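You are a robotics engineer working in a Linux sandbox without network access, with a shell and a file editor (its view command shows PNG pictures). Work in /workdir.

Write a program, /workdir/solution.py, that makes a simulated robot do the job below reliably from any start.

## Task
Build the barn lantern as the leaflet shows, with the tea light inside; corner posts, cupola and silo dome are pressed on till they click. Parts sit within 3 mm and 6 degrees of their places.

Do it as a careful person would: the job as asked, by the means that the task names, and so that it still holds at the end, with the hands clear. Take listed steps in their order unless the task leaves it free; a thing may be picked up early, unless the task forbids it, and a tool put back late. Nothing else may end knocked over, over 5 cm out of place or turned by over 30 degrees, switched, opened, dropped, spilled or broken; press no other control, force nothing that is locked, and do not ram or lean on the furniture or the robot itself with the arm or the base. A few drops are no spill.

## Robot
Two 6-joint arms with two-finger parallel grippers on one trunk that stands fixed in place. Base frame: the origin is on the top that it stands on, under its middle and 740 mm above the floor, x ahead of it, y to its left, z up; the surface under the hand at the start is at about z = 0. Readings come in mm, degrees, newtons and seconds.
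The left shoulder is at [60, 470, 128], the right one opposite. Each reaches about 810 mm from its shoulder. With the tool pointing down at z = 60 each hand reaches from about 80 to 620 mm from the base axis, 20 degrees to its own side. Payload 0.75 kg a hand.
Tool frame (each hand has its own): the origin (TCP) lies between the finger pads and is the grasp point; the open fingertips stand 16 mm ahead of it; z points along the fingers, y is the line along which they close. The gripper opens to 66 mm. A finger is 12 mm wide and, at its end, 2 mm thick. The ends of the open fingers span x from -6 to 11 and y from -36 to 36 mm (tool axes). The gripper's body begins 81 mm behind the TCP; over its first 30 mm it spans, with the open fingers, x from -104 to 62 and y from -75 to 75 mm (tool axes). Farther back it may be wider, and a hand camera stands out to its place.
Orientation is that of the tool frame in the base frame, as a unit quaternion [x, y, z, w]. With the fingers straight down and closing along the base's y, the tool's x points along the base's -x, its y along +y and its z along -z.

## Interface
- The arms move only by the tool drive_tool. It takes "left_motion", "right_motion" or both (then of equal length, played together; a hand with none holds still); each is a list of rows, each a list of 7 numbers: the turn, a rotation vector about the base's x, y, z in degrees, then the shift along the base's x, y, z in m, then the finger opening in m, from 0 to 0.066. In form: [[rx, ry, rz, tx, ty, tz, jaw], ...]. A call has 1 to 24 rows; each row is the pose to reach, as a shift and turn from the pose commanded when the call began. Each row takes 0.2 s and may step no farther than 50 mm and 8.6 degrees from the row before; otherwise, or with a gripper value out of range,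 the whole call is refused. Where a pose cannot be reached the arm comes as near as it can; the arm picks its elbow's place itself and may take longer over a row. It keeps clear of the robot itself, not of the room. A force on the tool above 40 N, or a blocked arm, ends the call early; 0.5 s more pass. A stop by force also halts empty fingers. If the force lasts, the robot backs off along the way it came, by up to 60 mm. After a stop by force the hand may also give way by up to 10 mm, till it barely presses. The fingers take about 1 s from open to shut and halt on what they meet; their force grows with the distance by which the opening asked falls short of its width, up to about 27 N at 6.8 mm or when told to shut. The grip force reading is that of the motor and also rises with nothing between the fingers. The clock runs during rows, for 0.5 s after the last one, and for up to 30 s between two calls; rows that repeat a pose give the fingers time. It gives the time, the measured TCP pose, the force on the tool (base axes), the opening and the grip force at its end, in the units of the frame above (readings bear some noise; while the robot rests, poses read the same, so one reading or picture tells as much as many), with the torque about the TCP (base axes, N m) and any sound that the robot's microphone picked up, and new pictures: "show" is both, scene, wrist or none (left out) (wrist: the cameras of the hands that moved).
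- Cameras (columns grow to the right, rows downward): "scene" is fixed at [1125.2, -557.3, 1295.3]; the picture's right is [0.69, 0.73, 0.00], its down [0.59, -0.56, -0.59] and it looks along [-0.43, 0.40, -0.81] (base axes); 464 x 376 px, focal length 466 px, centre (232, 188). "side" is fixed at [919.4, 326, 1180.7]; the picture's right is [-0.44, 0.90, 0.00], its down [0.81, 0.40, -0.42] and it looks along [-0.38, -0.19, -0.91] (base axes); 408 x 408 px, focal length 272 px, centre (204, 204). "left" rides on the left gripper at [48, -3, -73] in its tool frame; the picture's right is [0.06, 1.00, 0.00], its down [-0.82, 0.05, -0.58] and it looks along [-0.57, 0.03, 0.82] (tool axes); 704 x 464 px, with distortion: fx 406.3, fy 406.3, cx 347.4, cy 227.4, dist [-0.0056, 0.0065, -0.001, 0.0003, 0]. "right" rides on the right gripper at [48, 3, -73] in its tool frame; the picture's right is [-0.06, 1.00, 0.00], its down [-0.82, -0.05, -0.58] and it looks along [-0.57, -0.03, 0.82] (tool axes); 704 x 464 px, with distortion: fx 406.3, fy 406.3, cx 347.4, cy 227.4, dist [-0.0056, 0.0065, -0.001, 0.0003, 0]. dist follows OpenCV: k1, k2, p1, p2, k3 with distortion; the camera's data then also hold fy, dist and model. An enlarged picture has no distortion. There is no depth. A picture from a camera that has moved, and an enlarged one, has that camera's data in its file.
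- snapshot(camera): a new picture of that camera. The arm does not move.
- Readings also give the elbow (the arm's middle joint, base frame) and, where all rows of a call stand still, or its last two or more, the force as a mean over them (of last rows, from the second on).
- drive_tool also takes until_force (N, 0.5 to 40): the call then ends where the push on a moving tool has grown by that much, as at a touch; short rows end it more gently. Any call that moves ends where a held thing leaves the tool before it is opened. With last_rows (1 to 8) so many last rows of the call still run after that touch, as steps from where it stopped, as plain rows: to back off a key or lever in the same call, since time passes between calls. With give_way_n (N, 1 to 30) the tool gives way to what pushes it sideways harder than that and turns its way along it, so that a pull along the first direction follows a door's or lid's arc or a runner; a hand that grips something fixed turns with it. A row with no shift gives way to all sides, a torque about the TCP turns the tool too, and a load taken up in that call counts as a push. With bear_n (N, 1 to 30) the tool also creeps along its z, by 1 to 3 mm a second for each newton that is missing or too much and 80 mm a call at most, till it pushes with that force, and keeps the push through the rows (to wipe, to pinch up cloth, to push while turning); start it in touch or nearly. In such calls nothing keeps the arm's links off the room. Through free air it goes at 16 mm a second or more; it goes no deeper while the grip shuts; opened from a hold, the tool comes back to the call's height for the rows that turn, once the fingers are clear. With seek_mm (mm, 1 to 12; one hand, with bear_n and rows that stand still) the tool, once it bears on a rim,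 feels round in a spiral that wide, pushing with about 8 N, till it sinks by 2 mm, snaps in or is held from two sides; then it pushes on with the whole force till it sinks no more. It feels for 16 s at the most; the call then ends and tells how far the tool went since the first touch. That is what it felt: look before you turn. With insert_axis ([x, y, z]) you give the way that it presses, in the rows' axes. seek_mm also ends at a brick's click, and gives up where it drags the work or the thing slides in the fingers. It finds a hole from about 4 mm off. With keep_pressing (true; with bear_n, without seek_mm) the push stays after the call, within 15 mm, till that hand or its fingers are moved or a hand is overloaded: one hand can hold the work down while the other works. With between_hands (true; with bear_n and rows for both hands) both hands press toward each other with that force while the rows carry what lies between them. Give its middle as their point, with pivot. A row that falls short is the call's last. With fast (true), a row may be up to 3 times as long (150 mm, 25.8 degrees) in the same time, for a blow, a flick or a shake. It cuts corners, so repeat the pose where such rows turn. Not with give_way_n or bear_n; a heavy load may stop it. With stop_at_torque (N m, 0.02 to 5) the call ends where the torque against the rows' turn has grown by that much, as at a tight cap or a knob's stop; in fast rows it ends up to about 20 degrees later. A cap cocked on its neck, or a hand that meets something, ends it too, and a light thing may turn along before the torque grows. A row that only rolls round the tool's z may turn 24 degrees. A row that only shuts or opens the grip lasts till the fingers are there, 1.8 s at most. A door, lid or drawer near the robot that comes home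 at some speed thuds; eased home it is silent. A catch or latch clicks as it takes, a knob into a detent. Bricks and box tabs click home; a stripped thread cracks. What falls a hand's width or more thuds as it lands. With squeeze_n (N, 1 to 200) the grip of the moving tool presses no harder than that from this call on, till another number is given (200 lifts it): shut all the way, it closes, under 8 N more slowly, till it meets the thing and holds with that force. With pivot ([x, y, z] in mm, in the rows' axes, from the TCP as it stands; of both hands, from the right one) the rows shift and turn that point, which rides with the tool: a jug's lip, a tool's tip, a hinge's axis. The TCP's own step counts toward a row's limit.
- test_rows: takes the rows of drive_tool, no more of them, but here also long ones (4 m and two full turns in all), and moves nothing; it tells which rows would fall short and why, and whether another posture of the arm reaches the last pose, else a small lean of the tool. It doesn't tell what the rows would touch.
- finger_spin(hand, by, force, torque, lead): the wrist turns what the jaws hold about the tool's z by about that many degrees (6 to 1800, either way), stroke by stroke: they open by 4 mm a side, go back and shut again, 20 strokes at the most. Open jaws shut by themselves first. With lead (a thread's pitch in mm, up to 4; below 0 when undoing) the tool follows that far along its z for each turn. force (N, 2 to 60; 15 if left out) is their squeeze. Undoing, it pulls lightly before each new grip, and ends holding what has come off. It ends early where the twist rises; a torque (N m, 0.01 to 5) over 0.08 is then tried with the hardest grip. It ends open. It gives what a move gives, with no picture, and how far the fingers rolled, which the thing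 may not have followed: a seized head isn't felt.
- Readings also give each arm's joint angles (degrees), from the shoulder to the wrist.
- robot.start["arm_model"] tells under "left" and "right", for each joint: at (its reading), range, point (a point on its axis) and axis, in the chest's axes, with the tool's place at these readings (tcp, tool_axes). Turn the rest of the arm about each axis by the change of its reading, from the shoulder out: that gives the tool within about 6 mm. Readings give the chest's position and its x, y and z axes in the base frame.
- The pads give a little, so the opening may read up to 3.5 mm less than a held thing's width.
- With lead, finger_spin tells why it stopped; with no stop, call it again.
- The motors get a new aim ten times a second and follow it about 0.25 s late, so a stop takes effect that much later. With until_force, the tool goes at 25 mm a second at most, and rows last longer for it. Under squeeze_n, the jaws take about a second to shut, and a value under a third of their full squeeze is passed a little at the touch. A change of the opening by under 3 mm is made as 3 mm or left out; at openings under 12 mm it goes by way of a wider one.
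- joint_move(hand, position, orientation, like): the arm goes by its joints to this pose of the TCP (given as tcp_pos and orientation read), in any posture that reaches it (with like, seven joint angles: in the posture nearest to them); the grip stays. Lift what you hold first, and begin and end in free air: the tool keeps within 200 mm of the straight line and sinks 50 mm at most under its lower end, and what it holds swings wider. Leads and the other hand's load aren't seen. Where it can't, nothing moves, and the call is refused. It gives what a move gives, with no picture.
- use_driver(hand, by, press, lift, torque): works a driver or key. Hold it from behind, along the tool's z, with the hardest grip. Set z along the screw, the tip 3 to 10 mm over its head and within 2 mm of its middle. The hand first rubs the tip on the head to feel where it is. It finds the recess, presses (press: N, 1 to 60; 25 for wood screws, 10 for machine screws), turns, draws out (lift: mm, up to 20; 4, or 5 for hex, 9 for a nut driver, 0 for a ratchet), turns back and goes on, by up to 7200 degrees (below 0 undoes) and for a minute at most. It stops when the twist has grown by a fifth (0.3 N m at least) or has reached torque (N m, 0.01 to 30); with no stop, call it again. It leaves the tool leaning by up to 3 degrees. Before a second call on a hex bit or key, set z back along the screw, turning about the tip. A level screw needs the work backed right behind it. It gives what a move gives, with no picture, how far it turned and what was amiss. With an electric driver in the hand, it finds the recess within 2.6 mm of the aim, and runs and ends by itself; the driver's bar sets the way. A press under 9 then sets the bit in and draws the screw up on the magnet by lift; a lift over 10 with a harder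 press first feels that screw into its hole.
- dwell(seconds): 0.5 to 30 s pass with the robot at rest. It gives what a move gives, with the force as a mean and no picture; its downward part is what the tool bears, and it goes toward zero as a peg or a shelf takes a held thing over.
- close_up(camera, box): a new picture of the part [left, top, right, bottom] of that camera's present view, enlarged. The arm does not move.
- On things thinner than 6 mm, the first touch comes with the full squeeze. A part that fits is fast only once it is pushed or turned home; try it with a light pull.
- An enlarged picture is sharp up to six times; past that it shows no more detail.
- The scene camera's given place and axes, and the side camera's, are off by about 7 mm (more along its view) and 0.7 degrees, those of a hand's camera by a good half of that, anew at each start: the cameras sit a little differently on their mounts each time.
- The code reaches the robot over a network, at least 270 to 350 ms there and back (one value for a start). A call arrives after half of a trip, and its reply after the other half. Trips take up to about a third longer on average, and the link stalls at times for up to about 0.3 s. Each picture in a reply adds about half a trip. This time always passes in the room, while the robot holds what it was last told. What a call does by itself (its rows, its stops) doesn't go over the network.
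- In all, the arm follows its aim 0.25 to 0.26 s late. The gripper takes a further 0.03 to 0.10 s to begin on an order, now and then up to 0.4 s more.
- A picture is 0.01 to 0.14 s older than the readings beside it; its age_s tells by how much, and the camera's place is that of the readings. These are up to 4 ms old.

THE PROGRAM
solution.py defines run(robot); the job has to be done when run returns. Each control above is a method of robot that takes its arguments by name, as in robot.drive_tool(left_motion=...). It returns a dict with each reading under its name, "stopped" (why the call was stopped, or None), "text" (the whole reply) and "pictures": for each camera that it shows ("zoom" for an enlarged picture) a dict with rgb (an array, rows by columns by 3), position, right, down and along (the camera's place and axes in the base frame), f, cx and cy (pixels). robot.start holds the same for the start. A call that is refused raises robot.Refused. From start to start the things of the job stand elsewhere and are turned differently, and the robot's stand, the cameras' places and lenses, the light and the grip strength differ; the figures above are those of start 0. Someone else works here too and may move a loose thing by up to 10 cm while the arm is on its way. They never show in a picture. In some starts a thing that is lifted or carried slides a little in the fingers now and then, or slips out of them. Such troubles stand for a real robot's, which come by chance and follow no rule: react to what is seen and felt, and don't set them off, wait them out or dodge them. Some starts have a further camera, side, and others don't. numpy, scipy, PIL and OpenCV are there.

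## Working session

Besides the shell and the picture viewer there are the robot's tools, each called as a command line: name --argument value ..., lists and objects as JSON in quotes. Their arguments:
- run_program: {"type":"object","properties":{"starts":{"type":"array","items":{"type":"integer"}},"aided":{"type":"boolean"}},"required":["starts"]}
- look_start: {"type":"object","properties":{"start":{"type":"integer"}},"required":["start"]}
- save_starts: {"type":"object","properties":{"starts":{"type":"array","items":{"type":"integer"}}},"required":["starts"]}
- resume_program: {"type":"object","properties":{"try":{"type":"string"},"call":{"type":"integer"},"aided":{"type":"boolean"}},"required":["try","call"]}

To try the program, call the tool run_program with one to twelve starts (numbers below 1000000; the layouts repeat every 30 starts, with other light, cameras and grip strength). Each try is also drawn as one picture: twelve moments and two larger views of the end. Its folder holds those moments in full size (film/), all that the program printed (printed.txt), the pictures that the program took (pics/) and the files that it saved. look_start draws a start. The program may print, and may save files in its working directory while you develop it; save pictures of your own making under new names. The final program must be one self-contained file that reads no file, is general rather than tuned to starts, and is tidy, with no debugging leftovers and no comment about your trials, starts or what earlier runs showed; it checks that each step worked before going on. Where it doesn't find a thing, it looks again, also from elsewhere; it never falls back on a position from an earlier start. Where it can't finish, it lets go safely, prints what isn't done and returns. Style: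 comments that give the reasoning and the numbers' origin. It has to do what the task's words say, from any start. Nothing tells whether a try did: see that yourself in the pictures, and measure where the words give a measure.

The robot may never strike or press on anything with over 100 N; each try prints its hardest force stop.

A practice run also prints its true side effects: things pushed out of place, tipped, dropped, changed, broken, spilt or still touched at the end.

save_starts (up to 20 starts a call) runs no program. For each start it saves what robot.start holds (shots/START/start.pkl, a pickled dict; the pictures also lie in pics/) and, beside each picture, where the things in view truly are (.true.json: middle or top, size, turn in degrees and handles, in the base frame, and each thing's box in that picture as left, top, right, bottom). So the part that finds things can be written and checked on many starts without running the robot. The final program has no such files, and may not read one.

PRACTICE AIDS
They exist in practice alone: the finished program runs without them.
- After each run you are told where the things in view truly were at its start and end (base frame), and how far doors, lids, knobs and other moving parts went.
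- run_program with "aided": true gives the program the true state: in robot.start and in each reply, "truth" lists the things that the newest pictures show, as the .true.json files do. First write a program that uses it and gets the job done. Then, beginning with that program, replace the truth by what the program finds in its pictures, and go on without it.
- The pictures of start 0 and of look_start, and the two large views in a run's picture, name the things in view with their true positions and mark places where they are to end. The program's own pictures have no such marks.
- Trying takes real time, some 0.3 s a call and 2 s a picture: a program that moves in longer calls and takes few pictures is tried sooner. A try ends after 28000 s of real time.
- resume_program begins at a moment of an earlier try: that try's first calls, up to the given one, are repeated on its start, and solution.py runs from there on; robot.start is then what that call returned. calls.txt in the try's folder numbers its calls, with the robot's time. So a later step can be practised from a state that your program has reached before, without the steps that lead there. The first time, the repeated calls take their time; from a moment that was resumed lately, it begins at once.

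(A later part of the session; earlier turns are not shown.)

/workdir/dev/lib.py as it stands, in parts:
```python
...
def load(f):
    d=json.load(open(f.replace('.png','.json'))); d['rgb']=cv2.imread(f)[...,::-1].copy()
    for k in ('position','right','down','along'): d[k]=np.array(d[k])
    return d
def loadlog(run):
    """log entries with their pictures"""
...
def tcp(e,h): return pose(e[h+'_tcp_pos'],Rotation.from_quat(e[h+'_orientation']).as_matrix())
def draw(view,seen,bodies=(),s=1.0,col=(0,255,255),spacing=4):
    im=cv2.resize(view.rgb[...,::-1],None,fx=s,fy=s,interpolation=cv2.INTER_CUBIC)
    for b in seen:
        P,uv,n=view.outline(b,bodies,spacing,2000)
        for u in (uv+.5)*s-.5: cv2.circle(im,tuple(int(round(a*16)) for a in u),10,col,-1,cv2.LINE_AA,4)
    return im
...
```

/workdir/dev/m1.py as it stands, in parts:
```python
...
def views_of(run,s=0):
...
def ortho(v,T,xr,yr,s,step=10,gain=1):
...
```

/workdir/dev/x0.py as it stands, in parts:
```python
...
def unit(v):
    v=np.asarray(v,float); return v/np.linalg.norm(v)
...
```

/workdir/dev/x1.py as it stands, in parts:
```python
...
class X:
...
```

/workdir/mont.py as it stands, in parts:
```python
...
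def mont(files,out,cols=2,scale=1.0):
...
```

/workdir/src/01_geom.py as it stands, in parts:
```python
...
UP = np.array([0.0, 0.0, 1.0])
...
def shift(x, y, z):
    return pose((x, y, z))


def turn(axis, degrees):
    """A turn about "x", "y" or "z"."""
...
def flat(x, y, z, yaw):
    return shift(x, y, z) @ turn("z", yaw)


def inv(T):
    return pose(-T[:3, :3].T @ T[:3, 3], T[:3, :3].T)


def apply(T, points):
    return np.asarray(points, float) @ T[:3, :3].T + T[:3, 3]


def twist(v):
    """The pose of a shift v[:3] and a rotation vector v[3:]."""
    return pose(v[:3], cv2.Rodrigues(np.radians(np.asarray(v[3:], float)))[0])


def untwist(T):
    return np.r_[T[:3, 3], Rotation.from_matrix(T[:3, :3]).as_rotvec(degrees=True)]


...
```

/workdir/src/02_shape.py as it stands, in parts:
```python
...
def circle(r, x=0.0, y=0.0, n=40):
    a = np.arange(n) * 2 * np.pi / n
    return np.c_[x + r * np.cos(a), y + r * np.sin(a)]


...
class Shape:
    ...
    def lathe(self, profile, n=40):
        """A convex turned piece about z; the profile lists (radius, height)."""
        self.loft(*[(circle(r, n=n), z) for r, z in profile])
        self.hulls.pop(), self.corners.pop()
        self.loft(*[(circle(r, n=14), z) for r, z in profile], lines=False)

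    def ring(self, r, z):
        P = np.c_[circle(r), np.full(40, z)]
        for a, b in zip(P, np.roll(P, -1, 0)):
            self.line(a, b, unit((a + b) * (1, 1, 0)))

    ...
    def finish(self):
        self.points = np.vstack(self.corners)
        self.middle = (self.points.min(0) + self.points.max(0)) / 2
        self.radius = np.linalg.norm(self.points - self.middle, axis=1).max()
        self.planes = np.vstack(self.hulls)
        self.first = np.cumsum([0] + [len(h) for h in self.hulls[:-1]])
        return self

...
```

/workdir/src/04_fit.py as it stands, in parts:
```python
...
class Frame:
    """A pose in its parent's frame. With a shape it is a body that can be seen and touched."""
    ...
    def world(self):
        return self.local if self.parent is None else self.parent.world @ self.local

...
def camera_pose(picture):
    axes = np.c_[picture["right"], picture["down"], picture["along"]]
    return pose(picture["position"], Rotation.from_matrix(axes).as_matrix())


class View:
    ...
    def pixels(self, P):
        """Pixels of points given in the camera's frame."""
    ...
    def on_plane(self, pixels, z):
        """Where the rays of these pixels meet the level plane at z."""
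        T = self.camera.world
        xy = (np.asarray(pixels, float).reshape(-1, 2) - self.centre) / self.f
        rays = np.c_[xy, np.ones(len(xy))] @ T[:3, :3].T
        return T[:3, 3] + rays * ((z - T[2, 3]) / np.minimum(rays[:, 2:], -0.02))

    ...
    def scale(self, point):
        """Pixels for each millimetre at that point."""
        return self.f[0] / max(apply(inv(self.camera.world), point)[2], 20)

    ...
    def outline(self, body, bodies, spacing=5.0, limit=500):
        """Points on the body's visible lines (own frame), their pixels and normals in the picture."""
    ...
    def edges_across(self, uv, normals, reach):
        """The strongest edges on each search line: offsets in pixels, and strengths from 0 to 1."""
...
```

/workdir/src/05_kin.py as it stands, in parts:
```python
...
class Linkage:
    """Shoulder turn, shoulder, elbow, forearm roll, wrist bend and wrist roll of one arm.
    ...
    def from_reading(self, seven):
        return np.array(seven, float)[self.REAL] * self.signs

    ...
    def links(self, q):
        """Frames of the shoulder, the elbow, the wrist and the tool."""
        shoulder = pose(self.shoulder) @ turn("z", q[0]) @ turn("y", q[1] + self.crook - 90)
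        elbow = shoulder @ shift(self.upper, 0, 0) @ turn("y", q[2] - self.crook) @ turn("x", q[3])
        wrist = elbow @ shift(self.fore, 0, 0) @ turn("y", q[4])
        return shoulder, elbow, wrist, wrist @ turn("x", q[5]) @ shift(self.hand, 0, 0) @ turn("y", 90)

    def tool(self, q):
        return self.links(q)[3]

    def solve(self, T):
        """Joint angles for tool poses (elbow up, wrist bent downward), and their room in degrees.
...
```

View /workdir/tmp/a.png

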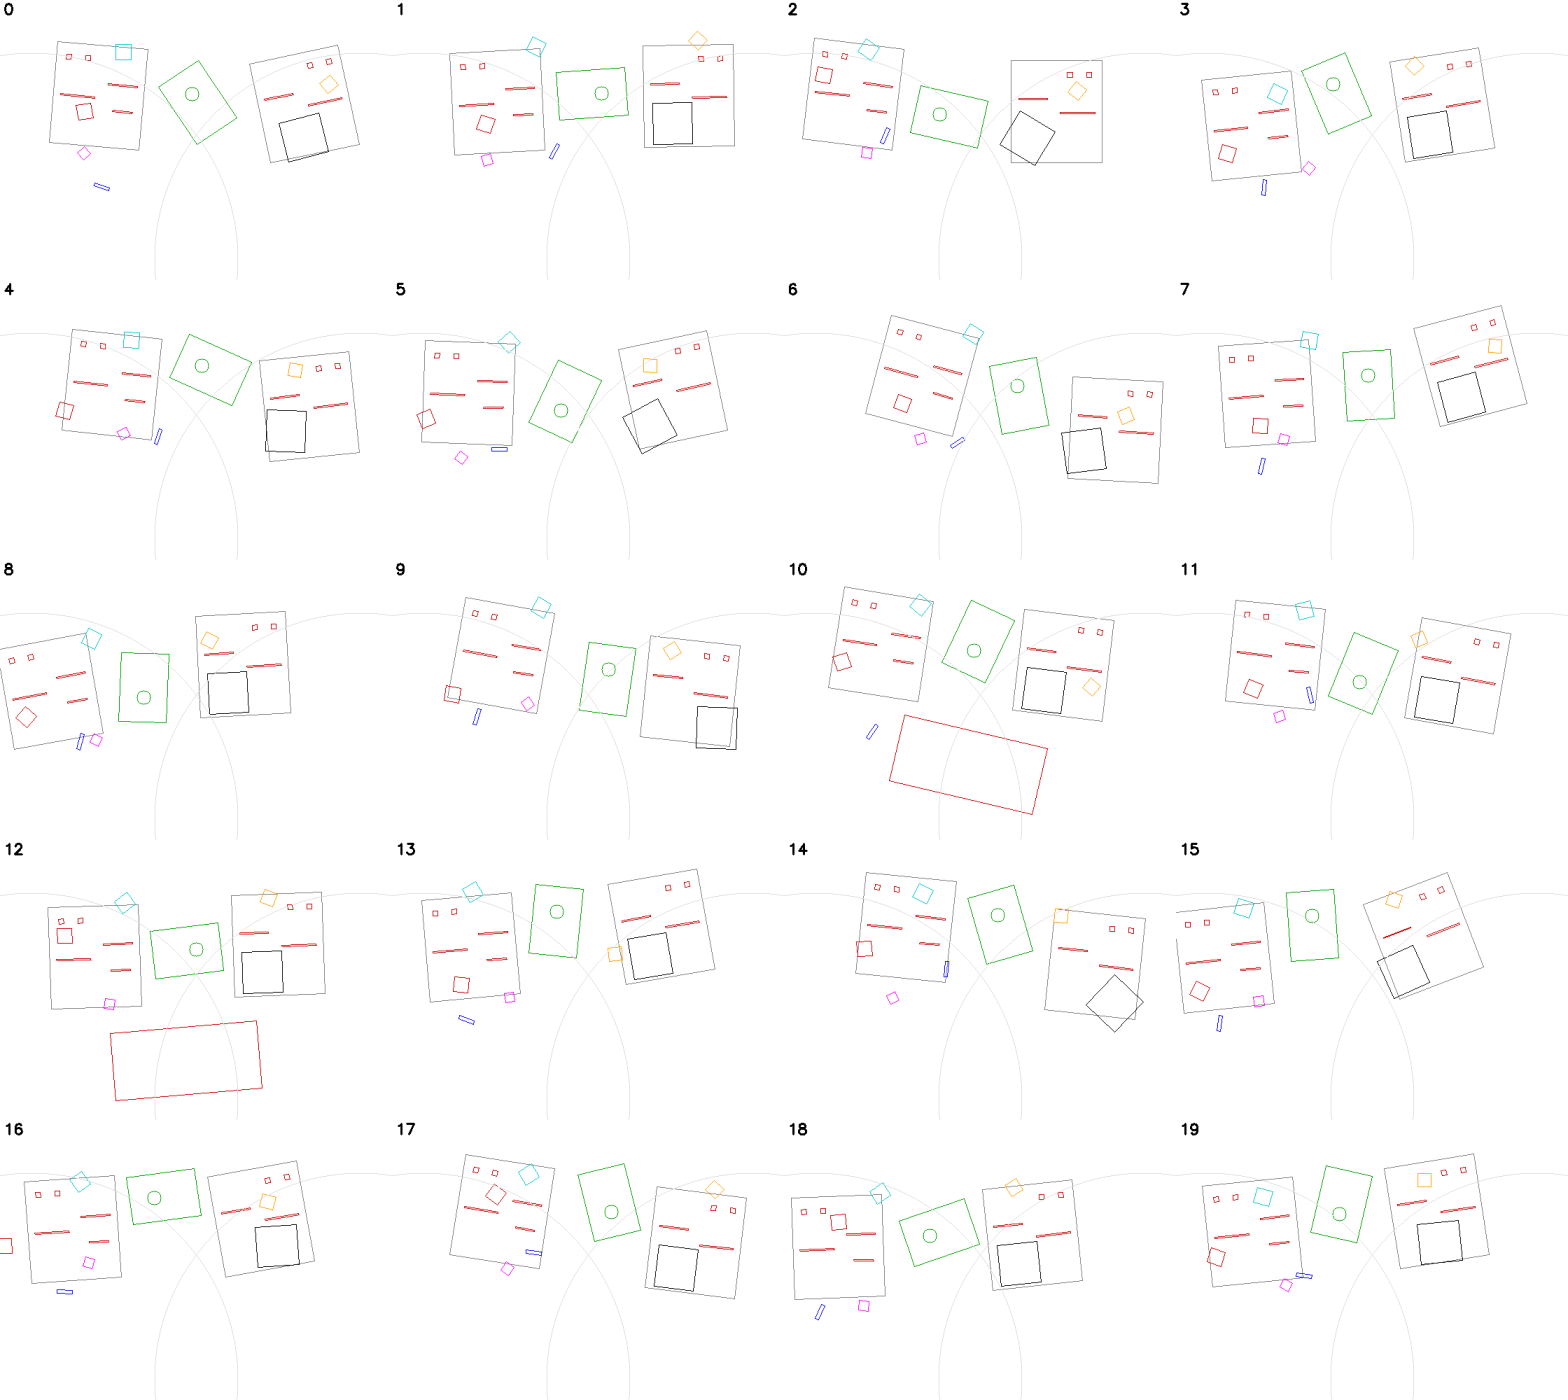

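```bash
cd /workdir; cat >> dev/lib.py <<'E'
def plot(series,w=500,h=260,title=''):
    """series: list of (x,y,mode)"""
    im=np.full((h,w,3),255,'u1'); X=np.concatenate([np.asarray(s[0],float) for s in series]); Y=np.concatenate([np.asarray(s[1],float) for s in series])
    x0,x1,y0,y1=X.min(),X.max()+1e-9,Y.min(),Y.max()+1e-9; cols=[(200,0,0),(0,0,220),(0,150,0),(200,0,200),(0,160,200),(0,0,0)]
    for i,s in enumerate(series):
        P=np.c_[45+(np.asarray(s[0])-x0)/(x1-x0)*(w-55),h-20-(np.asarray(s[1])-y0)/(y1-y0)*(h-35)].round().astype(int)
        if len(s)<3: cv2.polylines(im,[P],0,cols[i%6],1,cv2.LINE_AA)
        for p in P: cv2.circle(im,tuple(p.tolist()),2,cols[i%6],-1)
    for f in np.linspace(0,1,5):
        cv2.putText(im,'%.3g'%(y0+f*(y1-y0)),(0,int(h-17-f*(h-35))),0,.35,(0,0,0)); cv2.putText(im,'%.3g'%(x0+f*(x1-x0)),(int(35+f*(w-65)),h-4),0,.35,(0,0,0))
    cv2.putText(im,title,(w//2-40,11),0,.4,(0,0,0)); return im
E
cat > tmp/t.py <<'E'
exec(open('dev/lib.py').read())
def jac(k,q):
    s,e,w,t=k.links(q); ax=np.array([UP,s[:3,1],s[:3,1],e[:3,0],w[:3,1],w[:3,0]]); o=np.array([s[:3,3],s[:3,3],e[:3,3],e[:3,3],w[:3,3],w[:3,3]])
    return np.c_[np.cross(ax,t[:3,3]-o)/1000,ax]
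D=[]
for r in ('007_start0','006_start0','006_start11','010_start0'):
    L=pickle.load(open(f'runs/{r}/log.pkl','rb')); K={h:Linkage(L[0]['arm_model'][h],np.array(L[0]['chest position'])) for h in ('left','right')}
    for e in L:
        if r[:3]=='007' and e.get('tag') or r[:3]=='010' and e['n']>6 and e['what']=='go':
            for h in K:
                q=K[h].solve(tcp(e,h))[0]; c=K[h].solve(e['cmd'][h])[0]
                D.append((h,e['tag'][1] if r[:3]=='007' else 3,q,c,jac(K[h],q)@np.r_[e[h+'_contact_force'],e[h+'_moment']]))
ims=[]
for j in range(6):
    S=[]
    for k in range(4):
        d=[x for x in D if x[1]==k and x[0]=='right']; lag=np.array([x[2][j]-x[3][j] for x in d]); t=np.array([x[4][j] for x in d]); S.append((lag,t,'.'))
        print(j,k,'Nm/deg',np.polyfit(lag,t,1),'tau range',t.min().round(2),t.max().round(2))
    ims.append(plot(S,title=f'j{j} tau vs lag'))
for j in range(6):
    S=[]
    for k in range(3):
        d=[x for x in D if x[1]==k and x[0]=='right']; S.append(([x[3][j]-d[0][3][j] for x in d],[x[2][j]-d[0][3][j] for x in d]))
    ims.append(plot(S[:2],title=f'j{j} q vs cmd'))
mont(ims,'tmp/a.png',3,1)
E
python3 tmp/t.py
```

```text
0 0 Nm/deg [0.75 0.01] tau range -0.81 0.68
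0 1 Nm/deg [-0.11 -0.15] tau range -1.63 1.71
0 2 Nm/deg [0.98 0.03] tau range -0.96 0.82
0 3 Nm/deg [0.61 0.01] tau range -0.58 1.12
1 0 Nm/deg [ 1.69 -1.55] tau range -1.82 2.97
1 1 Nm/deg [ 1.57 -1.61] tau range -2.05 3.29
1 2 Nm/deg [ 2.29 -1.38] tau range -1.42 2.22
1 3 Nm/deg [ 0.4  -0.13] tau range -1.23 1.22
2 0 Nm/deg [ 0.89 -0.69] tau range -4.03 3.07
2 1 Nm/deg [ 0.05 -0.06] tau range -3.9 3.65
2 2 Nm/deg [ 2.54 -1.2 ] tau range -1.97 2.24
2 3 Nm/deg [ 5.41 -3.96] tau range -2.71 3.59
3 0 Nm/deg [ 0.67 -0.06] tau range -0.39 0.37
3 1 Nm/deg [ 0.18 -0.03] tau range -0.58 0.56
3 2 Nm/deg [ 1.34 -0.21] tau range -0.62 0.81
3 3 Nm/deg [-0.64 -0.07] tau range -0.51 0.51
4 0 Nm/deg [ 2.98 -0.08] tau range -3.21 2.07
4 1 Nm/deg [ 2.19 -0.13] tau range -3.72 3.16
4 2 Nm/deg [ 0.01 -0.03] tau range -1.13 0.94
4 3 Nm/deg [2.25 0.28] tau range -1.67 3.14
5 0 Nm/deg [0.27 0.  ] tau range -0.17 0.18
5 1 Nm/deg [ 0.26 -0.  ] tau range -0.19 0.18
5 2 Nm/deg [0.29 0.01] tau range -0.18 0.2
5 3 Nm/deg [ 0.24 -0.01] tau range -0.15 0.14
```

View /workdir/tmp/a.png

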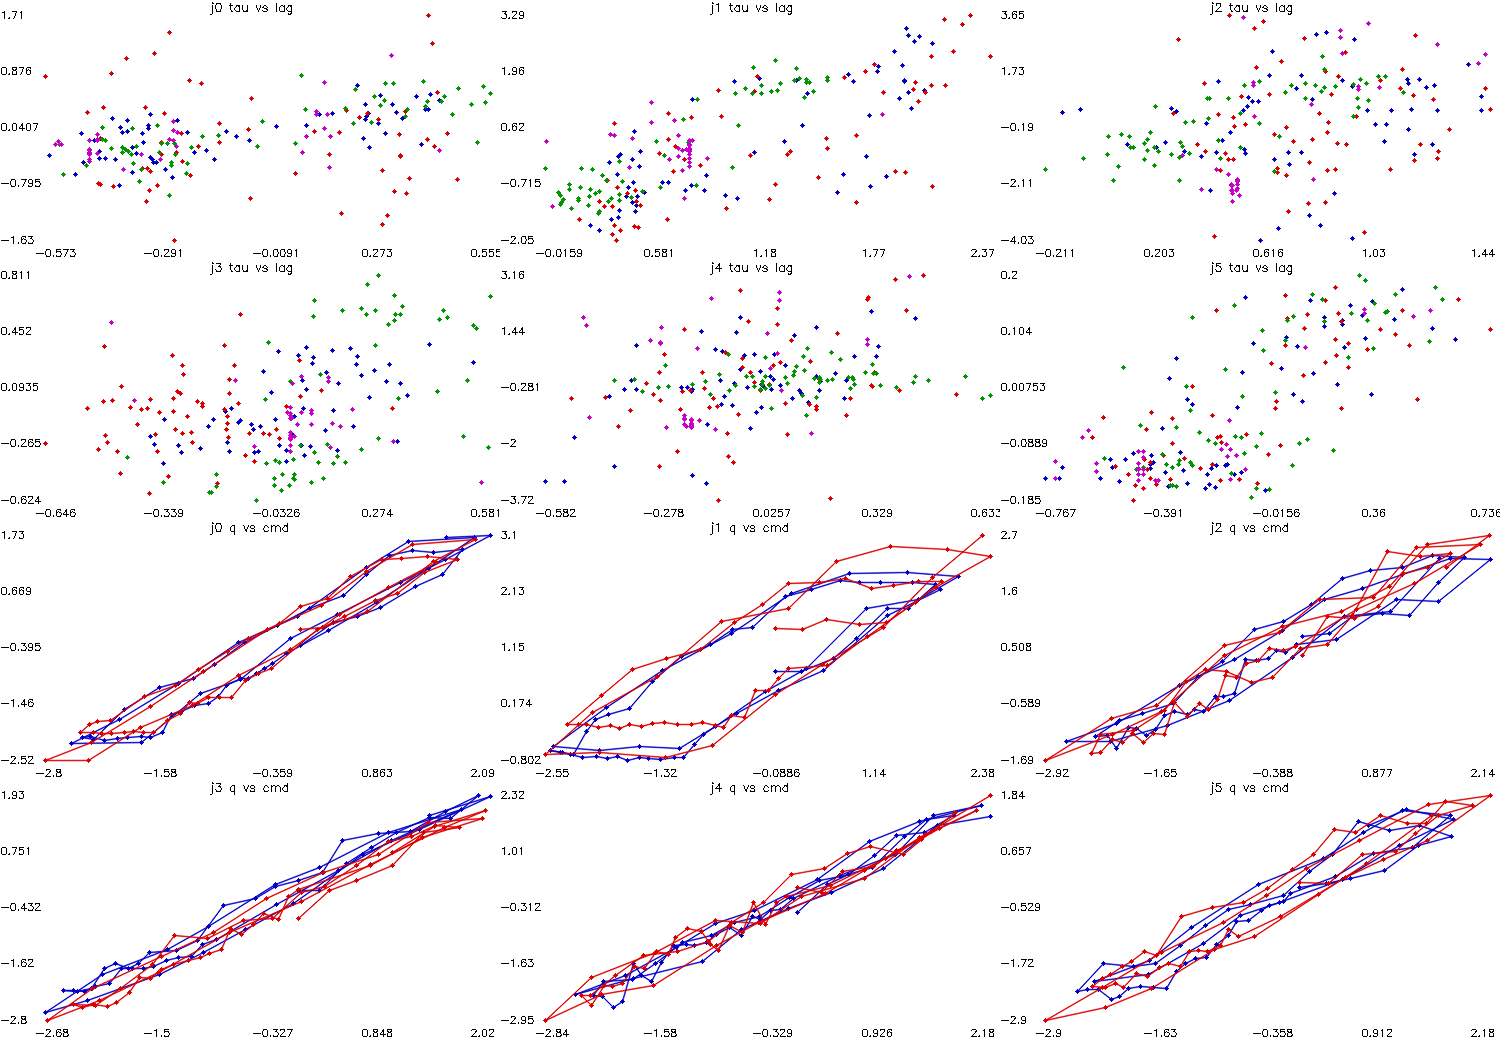

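```bash
cd /workdir; cat > tmp/t.py <<'E'
exec(open('dev/lib.py').read())
L=pickle.load(open(f'runs/007_start0/log.pkl','rb')); K={h:Linkage(L[0]['arm_model'][h],np.array(L[0]['chest position'])) for h in ('left','right')}
h='right'; E=[e for e in L if e.get('tag')]
d=np.array([untwist(inv(K[h].tool(K[h].from_reading(e[h+'_joint angles'])))@tcp(e,h)) for e in E]); print('FK(joints) vs tcp',d.mean(0),d.std(0))
d=np.array([K[h].links(K[h].from_reading(e[h+'_joint angles']))[1][:3,3]-e[h+'_elbow'] for e in E]); print('elbow',d.mean(0),d.std(0))
ims=[]
for j in range(6):
    S=[]
    for k in range(3):
        d=[e for e in E if e['tag'][1]==k]; c=np.array([K[h].solve(e['cmd'][h])[0][j] for e in d]); q=np.array([K[h].from_reading(e[h+'_joint angles'])[j] for e in d]); S.append((c-c[0],q-c))
    ims.append(plot(S,title=f'j{j} lag vs cmd'))
for k in range(3):
    d=[e for e in E if e['tag'][1]==k]; F=np.array([e[h+'_contact_force'] for e in d]); ims.append(plot([(range(60),F[:,i]) for i in range(3)],title='F'))
for k in range(3):
    d=[e for e in E if e['tag'][1]==k]; F=np.array([np.array(e[h+'_tcp_pos'])-e['cmd'][h][:3,3] for e in d]); ims.append(plot([(range(60),F[:,i]) for i in range(3)],title='pos lag'))
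mont(ims,'tmp/a.png',3,1)
L=loadlog('data/m1'); np.set_printoptions(precision=4)
for e in L:
    for c,p in e['pics'].items():
        if c=='right' and 'right_tcp_pos' in e: print(untwist(inv(shift(48,3,-73)@turn('y',-35))@inv(tcp(e,c))@camera_pose(p)).round(2),untwist(inv(shift(48,3,-73)@turn('y',-35))@inv(K[h].tool(K[h].from_reading(e[h+'_joint angles'])))@camera_pose(p)).round(2),p['along'])
E
python3 tmp/t.py
```

```text
FK(joints) vs tcp [ 0.    0.02 -0.06 -0.   -0.04  0.05] [0.25 0.37 0.32 0.06 0.06 0.06]
elbow [ 0.07  0.26 -0.03] [0.3  0.31 0.32]
[-1.63 -0.91  0.52  1.43 -1.61 92.74] [-1.52 -0.9   0.74  1.44 -1.71 92.79] [ 0.5612 -0.0433 -0.8265]
[-1.4  -0.57  0.73  1.53 -1.65 92.77] [-1.38 -1.04  0.4   1.41 -1.8  92.78] [ 0.3951  0.1059 -0.9125]
[-1.61 -0.64  0.31  1.43 -1.6  92.78] [-1.16 -0.41  0.51  1.48 -1.64 92.89] [ 0.3162  0.8018 -0.507 ]
[-1.72 -0.76  0.54  1.53 -1.62 92.75] [-1.09 -0.61  0.64  1.45 -1.6  92.82] [ 0.762   0.4032 -0.5067]
[-1.63 -0.81  0.47  1.5  -1.66 92.81] [-1.6  -0.9   0.7   1.4  -1.72 92.89] [ 0.8989  0.0463 -0.4357]
[-1.65 -0.59  0.52  1.57 -1.59 92.77] [-1.42 -0.56  0.54  1.48 -1.6  92.82] [ 0.5363  0.6081 -0.5853]
[-1.59 -0.84  0.59  1.48 -1.63 92.75] [-1.72 -0.81  0.3   1.39 -1.72 92.78] [ 0.5417  0.1143 -0.8328]
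[-1.69 -0.72  0.73  1.52 -1.56 92.79] [-1.8  -0.47  0.83  1.46 -1.6  92.85] [ 0.3242  0.8415 -0.432 ]
[-1.47 -0.75  0.29  1.41 -1.57 92.79] [-1.46 -0.93  0.07  1.46 -1.68 92.84] [ 0.5002  0.2455 -0.8304]
[-1.66 -0.94  0.53  1.47 -1.54 92.78] [-1.51 -1.1   0.07  1.49 -1.67 92.84] [ 0.4968  0.2423 -0.8333]
[-1.54 -0.84  0.54  1.5  -1.62 92.73] [-1.57 -1.06  0.23  1.42 -1.7  92.85] [ 0.4974  0.2431 -0.8327]
[-1.7  -0.87  0.55  1.51 -1.54 92.76] [-1.55 -1.07  0.12  1.45 -1.67 92.85] [ 0.4979  0.2438 -0.8322]
[-1.66 -0.96  0.52  1.44 -1.55 92.76] [-1.67 -1.03  0.2   1.38 -1.67 92.85] [ 0.4983  0.2448 -0.8318]
```

View /workdir/tmp/a.png

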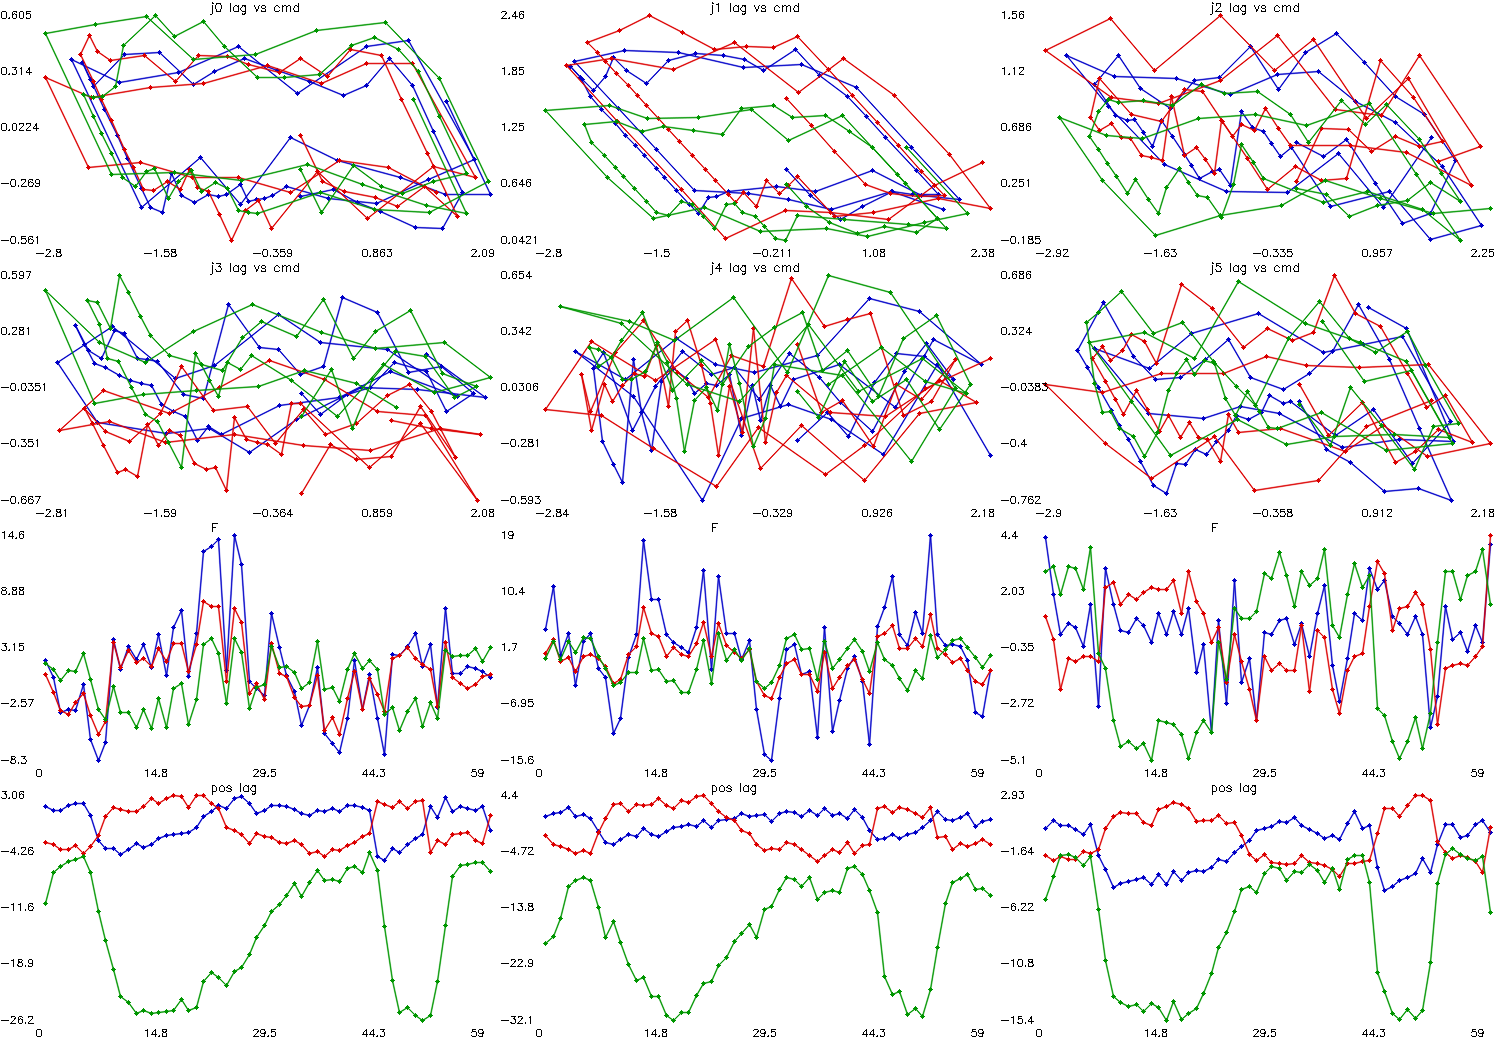

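```bash
cd /workdir; cat > tmp/t.py <<'E'
exec(open('dev/m1.py').read())
L,V=views_of('data/m1')
T=lambda i:V[i].tools['right']
a=ortho(V[93],T(93)@shift(0,15,0)@turn('x',90),(-50,50),(-75,25),7,gain=2)
b=ortho(V[92],T(92)@turn('x',90),(-130,103),(-208,25),3,20,gain=2)
c=ortho(V[98],T(98)@turn('z',90)@turn('x',90),(-50,50),(-75,25),7,gain=2)
d=ortho(V[103],T(103)@turn('z',90)@turn('x',90),(-116,117),(-208,25),3,20,gain=2)
mont([a,b,c,d],'tmp/a.png',2,1)
for i in (93,98,104,110): print(i,apply(inv(T(i)),V[i].camera.world[:3,3]),V[i].e['right_finger_gap'])
for i in (61,64,66,69,71,75,78,80,83,85): print(i,V[i].e[V[i].hand+'_finger_gap'],V[i].e[V[i].hand+'_grasp_force'])
E
python3 tmp/t.py
```

```text
93 [ -30.55  354.29 -223.81] 30.0
98 [-354.84  -23.09 -224.14] 30.0
104 [ 354.15   26.48 -223.57] 30.0
110 [-266.17  235.44 -223.98] 66.0
61 66.0 0.0
64 44.9 0.1
66 25.1 0.1
69 11.9 0.1
71 0.0 21.7
75 66.0 0.0
78 44.9 0.1
80 25.1 0.0
83 11.9 0.0
85 0.0 21.1
```

View /workdir/tmp/a.png

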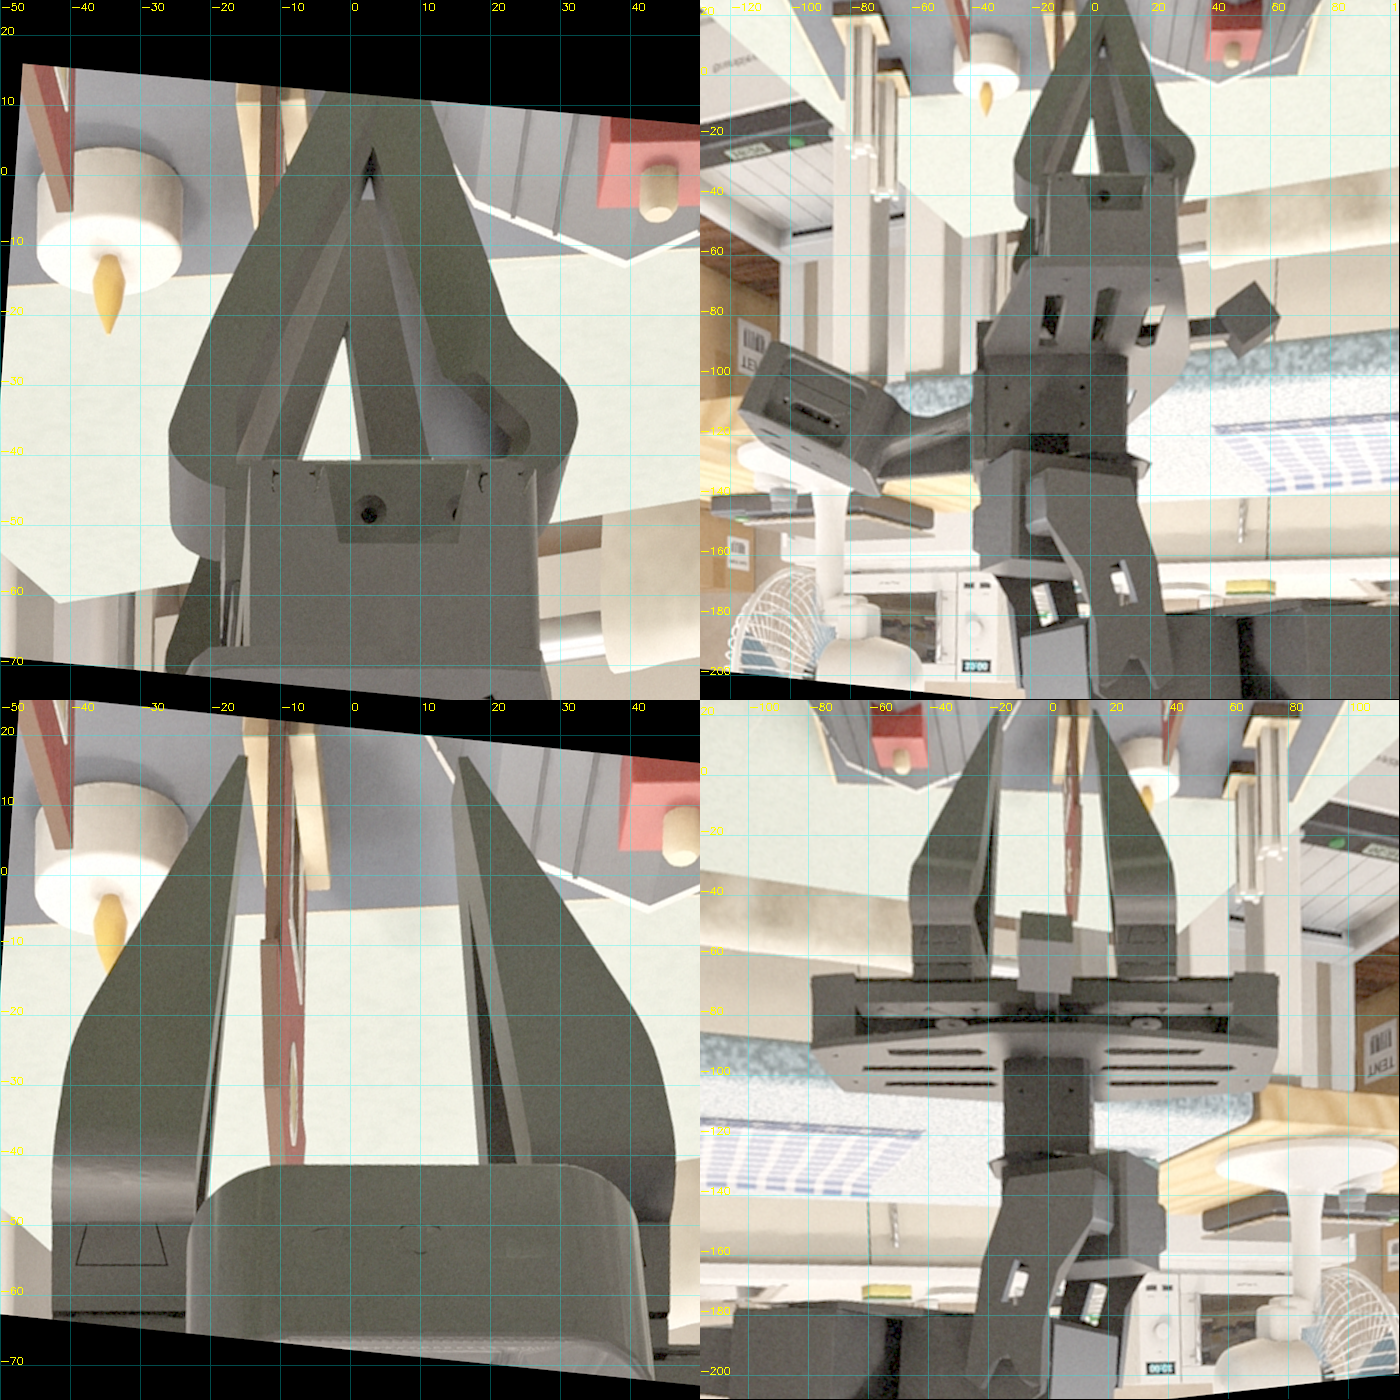

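```bash
cd /workdir; cat > dev/dims.py <<'E'
from scipy.optimize import least_squares
def refine(d,keys,rebuild,views,seen,free,slacks=(1.5,.8,.5),sig=2.0,bodies=()):
    """fits dimensions d[keys] and free frames to edges. seen: list or dict view->list"""
    d0={k:d[k] for k in keys}; f0={f:f.local.copy() for f in free}; x=np.zeros(len(keys)+6*len(free))
    def put(x):
        for k,v in zip(keys,x): d[k]=d0[k]+v*sig
        for i,f in enumerate(free): f.local=f0[f]@twist(x[len(keys)+6*i:][:6]*np.array(free[f]))
        rebuild()
    for sl in slacks:
        put(x); sets=[]
        for v in views:
            for b in (seen[v] if isinstance(seen,dict) else seen):
                P,uv,n=v.outline(b,bodies,4,400)
                if len(P)<4: continue
                reach=int(np.clip(sl*v.scale(b.middle),3,60)); o,s=v.edges_across(uv,n,reach); k=(s*np.exp(-.5*(o/reach*1.5)**2)).argmax(1); i=np.arange(len(k)); ok=s[i,k]>.25
                sets.append((v,b,(uv+n*o[i,k][:,None])[ok],n[ok]))
        def res(x):
            put(x); out=[x*1.0]
            for v,b,E,n in sets:
                T=inv(v.camera.world)@b.world; Ls=b.shape.lines; sight=unit(inv(T)[:3,3]-(Ls[:,:3]+Ls[:,3:6])/2); f1,f2=(sight*Ls[:,6:9]).sum(1),(sight*Ls[:,9:12]).sum(1)
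                Ls=Ls[(f1*f2<0)|((Ls[:,12]>0)&(np.maximum(f1,f2)>.1))]
                a,c=v.pixels(apply(T,Ls[:,:3])),v.pixels(apply(T,Ls[:,3:6])); t=c-a; ln=np.linalg.norm(t,axis=1)+1e-9; t/=ln[:,None]; nn=t[:,::-1]*(1,-1)
                r=E[:,None]-a[None]; al=(r*t).sum(2); ac=(r*nn).sum(2); cs=n@nn.T
                dist=np.hypot(ac,np.maximum(np.maximum(-al,al-ln),0))+30*(np.abs(cs)<.9); k=dist.argmin(1); i=np.arange(len(k))
                out.append(ac[i,k]*np.sign(cs[i,k]))
            r=np.concatenate(out[1:]); return np.r_[out[0],np.sign(r)*np.sqrt(np.log1p(r*r))*.7]
        x=least_squares(res,x,diff_step=None,jac=lambda x:np.stack([(res(x+1e-3*e)-r0)/1e-3 for r0 in [res(x)] for e in np.eye(len(x))],1).clip(-60,60),max_nfev=8).x
    put(x); r=res(x)[len(x):]; print('median px',np.median(np.abs(r))/.7,len(r),{k:round(float(d[k]),2) for k in keys})
E
cat > tmp/t.py <<'E'
exec(open('dev/m1.py').read()); exec(open('dev/dims.py').read())
def F(name,i=0,z=8):
    t=sorted([t for t in L[0]['truth'] if t['name']==name],key=lambda t:t['centre'][1])[i]; return flat(*t['centre'][:2],z,t['yaw'])
L,V=views_of('data/m1'); ims=[]
def cupola(d):
    s=Shape(); s.lathe([(d['r'],0),(d['r'],d['h'])]); s.lathe([(d['R'],d['h']),(d['R'],d['h2']),(d['r3'],d['h3'])]); s.lathe([(d['rp'],d['h3']),(d['rp'],d['hp']),(.3,d['top'])])
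    for i in range(3):
        for w in (-1,1): s.ring(d['r']+.15,d['z0']+i*d['dz']+w*d['w'])
    return s.finish()
def tea(d):
    s=Shape(); s.lathe([(d['r'],0),(d['r'],d['h'])]); s.lathe([(d['r1'],d['h']),(d['r2'],d['h2']),(d['r3'],31),(.5,37)]); return s.finish()
def silo(d):
    s=Shape(); s.lathe([(d['r']-1.5,0),(d['r'],3),(d['r'],d['h'])]); s.lathe([(d['r1'],d['h']),(d['r1'],d['h2']),(d['r2'],d['top'])])
    for i in range(5):
        for w in (-1,1): s.ring(d['r']+.15,d['z0']-i*d['dz']+w*d['w'])
    return s.finish()
def dome(d):
    s=Shape(); s.lathe([(d['r'],0)]+[(d['r']*np.cos(a),d['h']+(d['top']-d['h'])*np.sin(a)) for a in np.radians([0,12,24,36,48,60,72,84])],n=24); return s.finish()
def run(make,d,T,vs,free,keys=None,slack=(4,2,1)):
    b=Frame(T,None,make(d)); vs=[V[i] for i in vs]
    def rb(): b.shape=make(d)
    fr={b:free,**{v.camera.parent:[.5,.5,.5,.05,.05,.05] for v in vs[1:] }}
    fit(vs,[b],fr,slack=slack); refine(d,keys or list(d),rb,vs,[b],fr); print(b.world[:3,3],b.world[:3,2])
    ims.extend(draw(v,[b]) for v in vs[:3])
v=V[36]; a=v.on_plane([(575-422)/.6,151/.6],18)[0]; c=v.on_plane([(788-422)/.6,130/.6],11)[0]
run(cupola,dict(r=11,h=13,R=14,h2=14.5,r3=2,h3=24,rp=1.5,hp=35,top=37,z0=4,dz=3,w=.5),flat(*c,np.degrees(np.arctan2(*(a-c)[1::-1])))@turn('y',78),(36,40,44),[3,3,1,3,3,.01])
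run(tea,dict(r=19,h=18,r1=2.5,r2=4,h2=24,r3=2.6),F('led tea light'),(32,27,22),[3,3,.5,.1,.1,.01])
run(silo,dict(r=21,h=92,r1=10,h2=97,r2=8.5,top=99,z0=84,dz=16,w=.6),F('barn silo'),(51,52,50),[3,3,.5,.1,.1,.01])
run(dome,dict(r=22,h=7,top=23),F('silo dome'),(55,56),[1,1,.5,.1,.1,.01])
mont(ims,'tmp/a.png',3,.75)
E
time python3 tmp/t.py
```

```text
median px 0.23382841713414296 929 {'r': 11.04, 'h': 13.75, 'R': 14.26, 'h2': 15.22, 'r3': 3.01, 'h3': 24.52, 'rp': 1.47, 'hp': 35.17, 'top': 37.27, 'z0': 4.53, 'dz': 3.01, 'w': 0.52}
[368.55 337.8    9.71] [-0.36 -0.91  0.21]
median px 0.30997803200184865 955 {'r': 19.05, 'h': 16.64, 'r1': 2.01, 'r2': 4.49, 'h2': 22.85, 'r3': 3.05}
[ 561.93 -377.15    7.19] [ 0. -0.  1.]
median px 0.1495478550500981 1267 {'r': 21.09, 'h': 92.52, 'r1': 10.02, 'h2': 97.96, 'r2': 8.46, 'top': 99.44, 'z0': 85.17, 'dz': 15.97, 'w': 0.72}
[480.17 319.26   7.8 ] [-0.  0.  1.]
median px 0.48268358050836946 313 {'r': 22.59, 'h': 7.7, 'top': 20.3}
[651.24 208.86   7.56] [ 0. -0.  1.]
real	1m6.068s
user	1m10.080s
sys	0m1.595s
```

View /workdir/tmp/a.png

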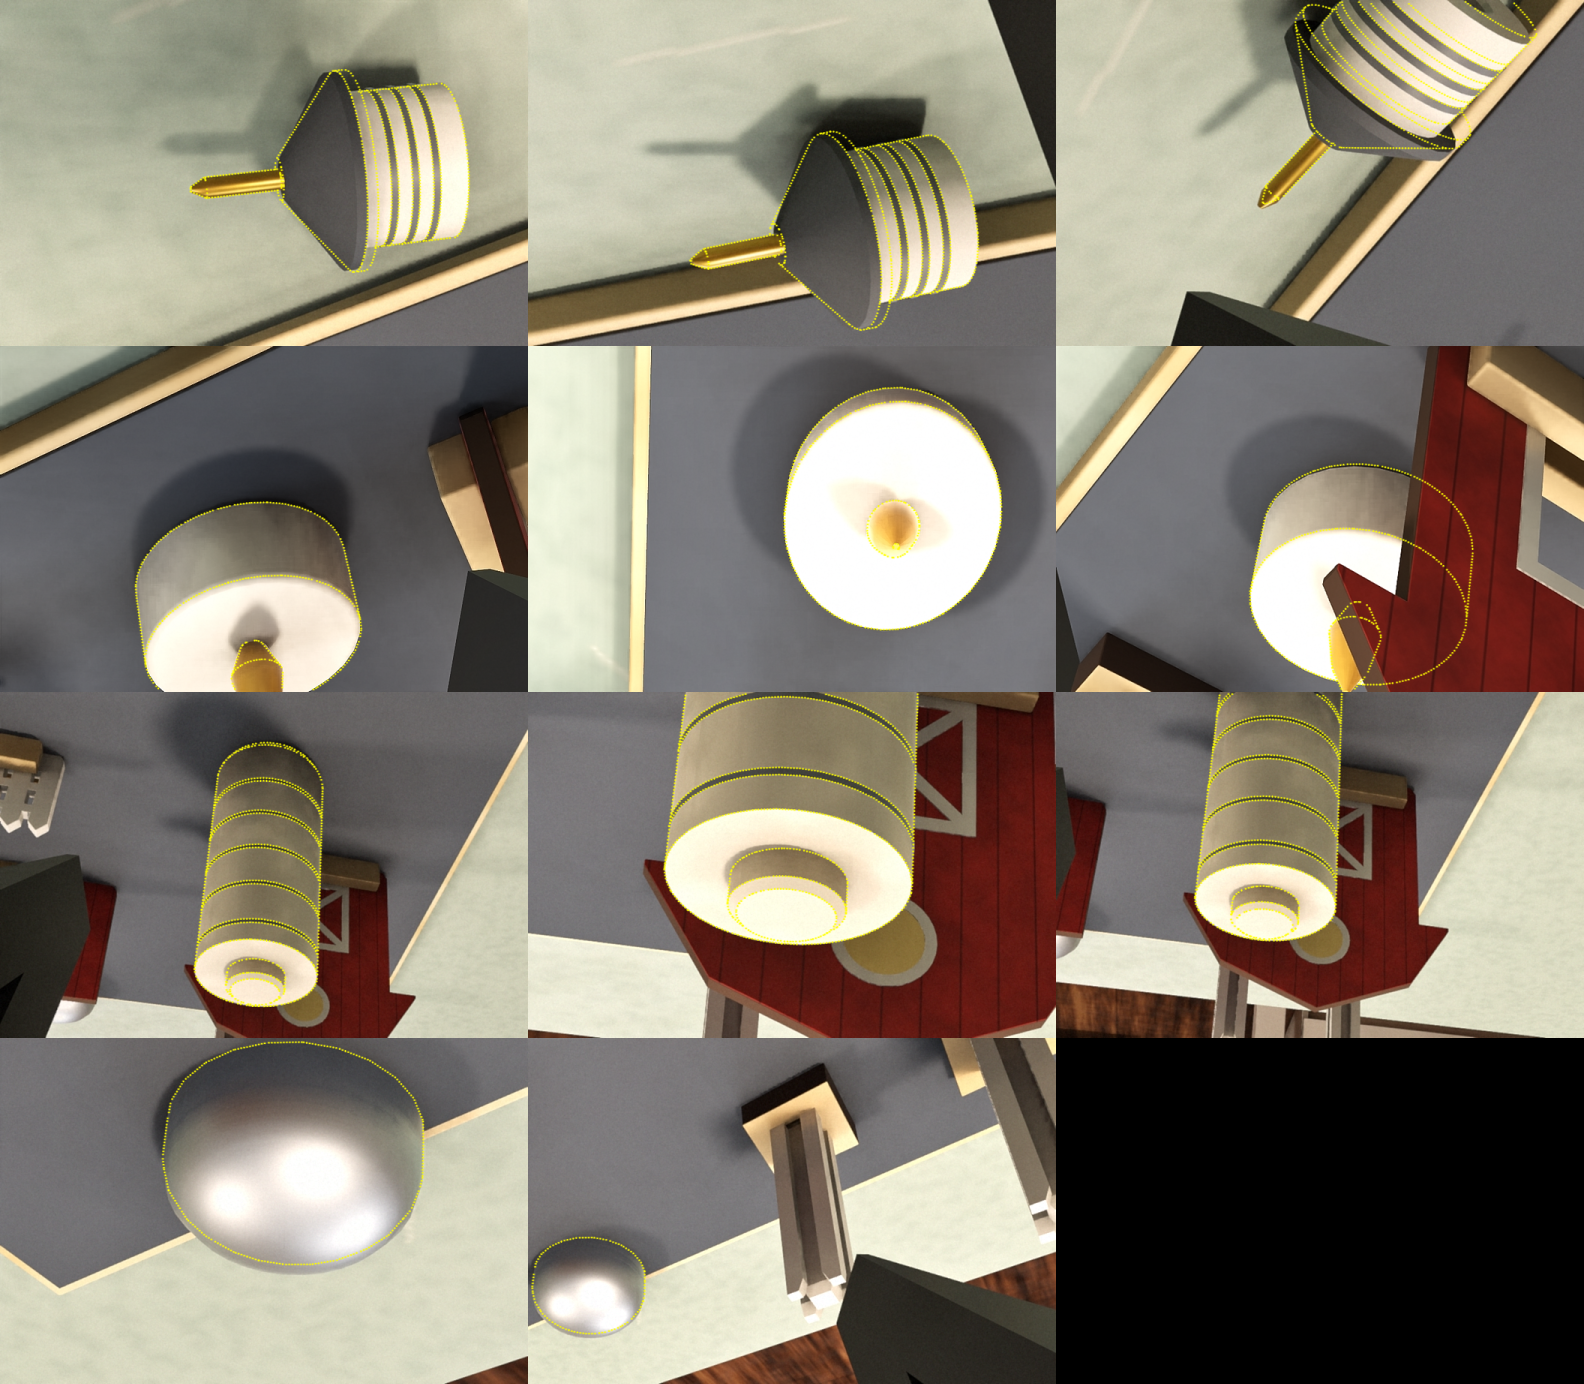

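```bash
cd /workdir; cat > tmp/t.py <<'E'
exec(open('dev/lib.py').read())
def jac(k,q):
    s,e,w,t=k.links(q); ax=np.array([UP,s[:3,1],s[:3,1],e[:3,0],w[:3,1],w[:3,0]]); o=np.array([s[:3,3],s[:3,3],e[:3,3],e[:3,3],w[:3,3],w[:3,3]])
    return ax,o,(s,e,w,t)
def loads(k,q):
    ax,o,(s,e,w,t)=jac(k,q); g=0
    for p,m,n in ((e[:3,3],8,2),(w[:3,3],4,3),(w[:3,3]+70*t[:3,2],7,6)): g=g+(np.arange(6)<n)*m*np.cross(p-o,ax)[:,2]/1000
    return g
D=[]
for r in ('007_start0','010_start0','009_start0'):
    L=pickle.load(open(f'runs/{r}/log.pkl','rb')); K={h:Linkage(L[0]['arm_model'][h],np.array(L[0]['chest position'])) for h in ('left','right')}
    for h in K:
        pq=None; ok=False
        for e in L:
            if h+'_tcp_pos' not in e: continue
            ok|=e['what']=='jm' and e['hand']==h
            q=K[h].solve(tcp(e,h))[0]; c=K[h].solve(e['cmd'][h])[0]
            if ok: D.append((q-c,np.sign(q-pq)*(abs(q-pq)>.3),loads(K[h],q),h=='left',r[:3]!='007'))
            pq=q
lag,way,g,left,big=map(np.array,zip(*D))
for j in range(6):
  for sel,nm in ((left,'L'),(~left,'R'),(big,'big')):
    m=(way[:,j]!=0)&sel; A=np.c_[g[m,j],-way[m,j],-way[m,j]*abs(g[m,j])]; c=np.linalg.lstsq(A,lag[m,j],rcond=1e-6)[0]; print(j,nm,m.sum(),c.round(3).tolist(),(A@c-lag[m,j]).std().round(2),g[m,j].min().round(1),g[m,j].max().round(1))
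print(K['left'].limits)
E
python3 tmp/t.py
```

```text
0 L 87 [0.0, 0.304, 0.0] 0.11 0.0 0.0
0 R 90 [0.0, 0.301, 0.0] 0.11 0.0 0.0
0 big 20 [0.0, 0.281, 0.0] 0.17 0.0 0.0
1 L 83 [0.171, 0.137, 0.084] 0.14 0.1 8.0
1 R 81 [0.164, 0.215, 0.071] 0.17 1.2 8.0
1 big 23 [0.156, 0.205, 0.06] 0.15 0.1 7.3
2 L 93 [0.24, 7.651, -2.266] 1.17 3.0 3.5
2 R 97 [0.267, 9.275, -2.733] 1.17 3.2 3.5
2 big 31 [0.188, 2.462, -0.667] 0.26 3.0 3.5
3 L 99 [1.105, 0.047, 0.053] 0.18 -0.2 0.3
3 R 103 [0.845, 0.121, -0.208] 0.2 -0.3 0.2
3 big 20 [-4.137, 0.144, 5.405] 0.16 -0.2 0.2
4 L 114 [-0.392, 0.039, -0.956] 0.93 -0.1 0.2
4 R 126 [-0.981, -0.052, -0.648] 0.89 -0.1 0.2
4 big 33 [0.64, -0.044, 1.098] 0.24 -0.1 0.2
5 L 95 [0.0, 0.141, 0.0] 0.47 -0.0 0.0
5 R 105 [0.0, 0.216, 0.0] 0.46 -0.0 0.0
5 big 30 [-0.0, 0.385, 0.0] 0.2 -0.0 0.0
[[-175.  175.]
 [-104.   70.]
 [   2.  178.]
 [-175.  175.]
 [-105.  126.]
 [-175.  175.]]
```

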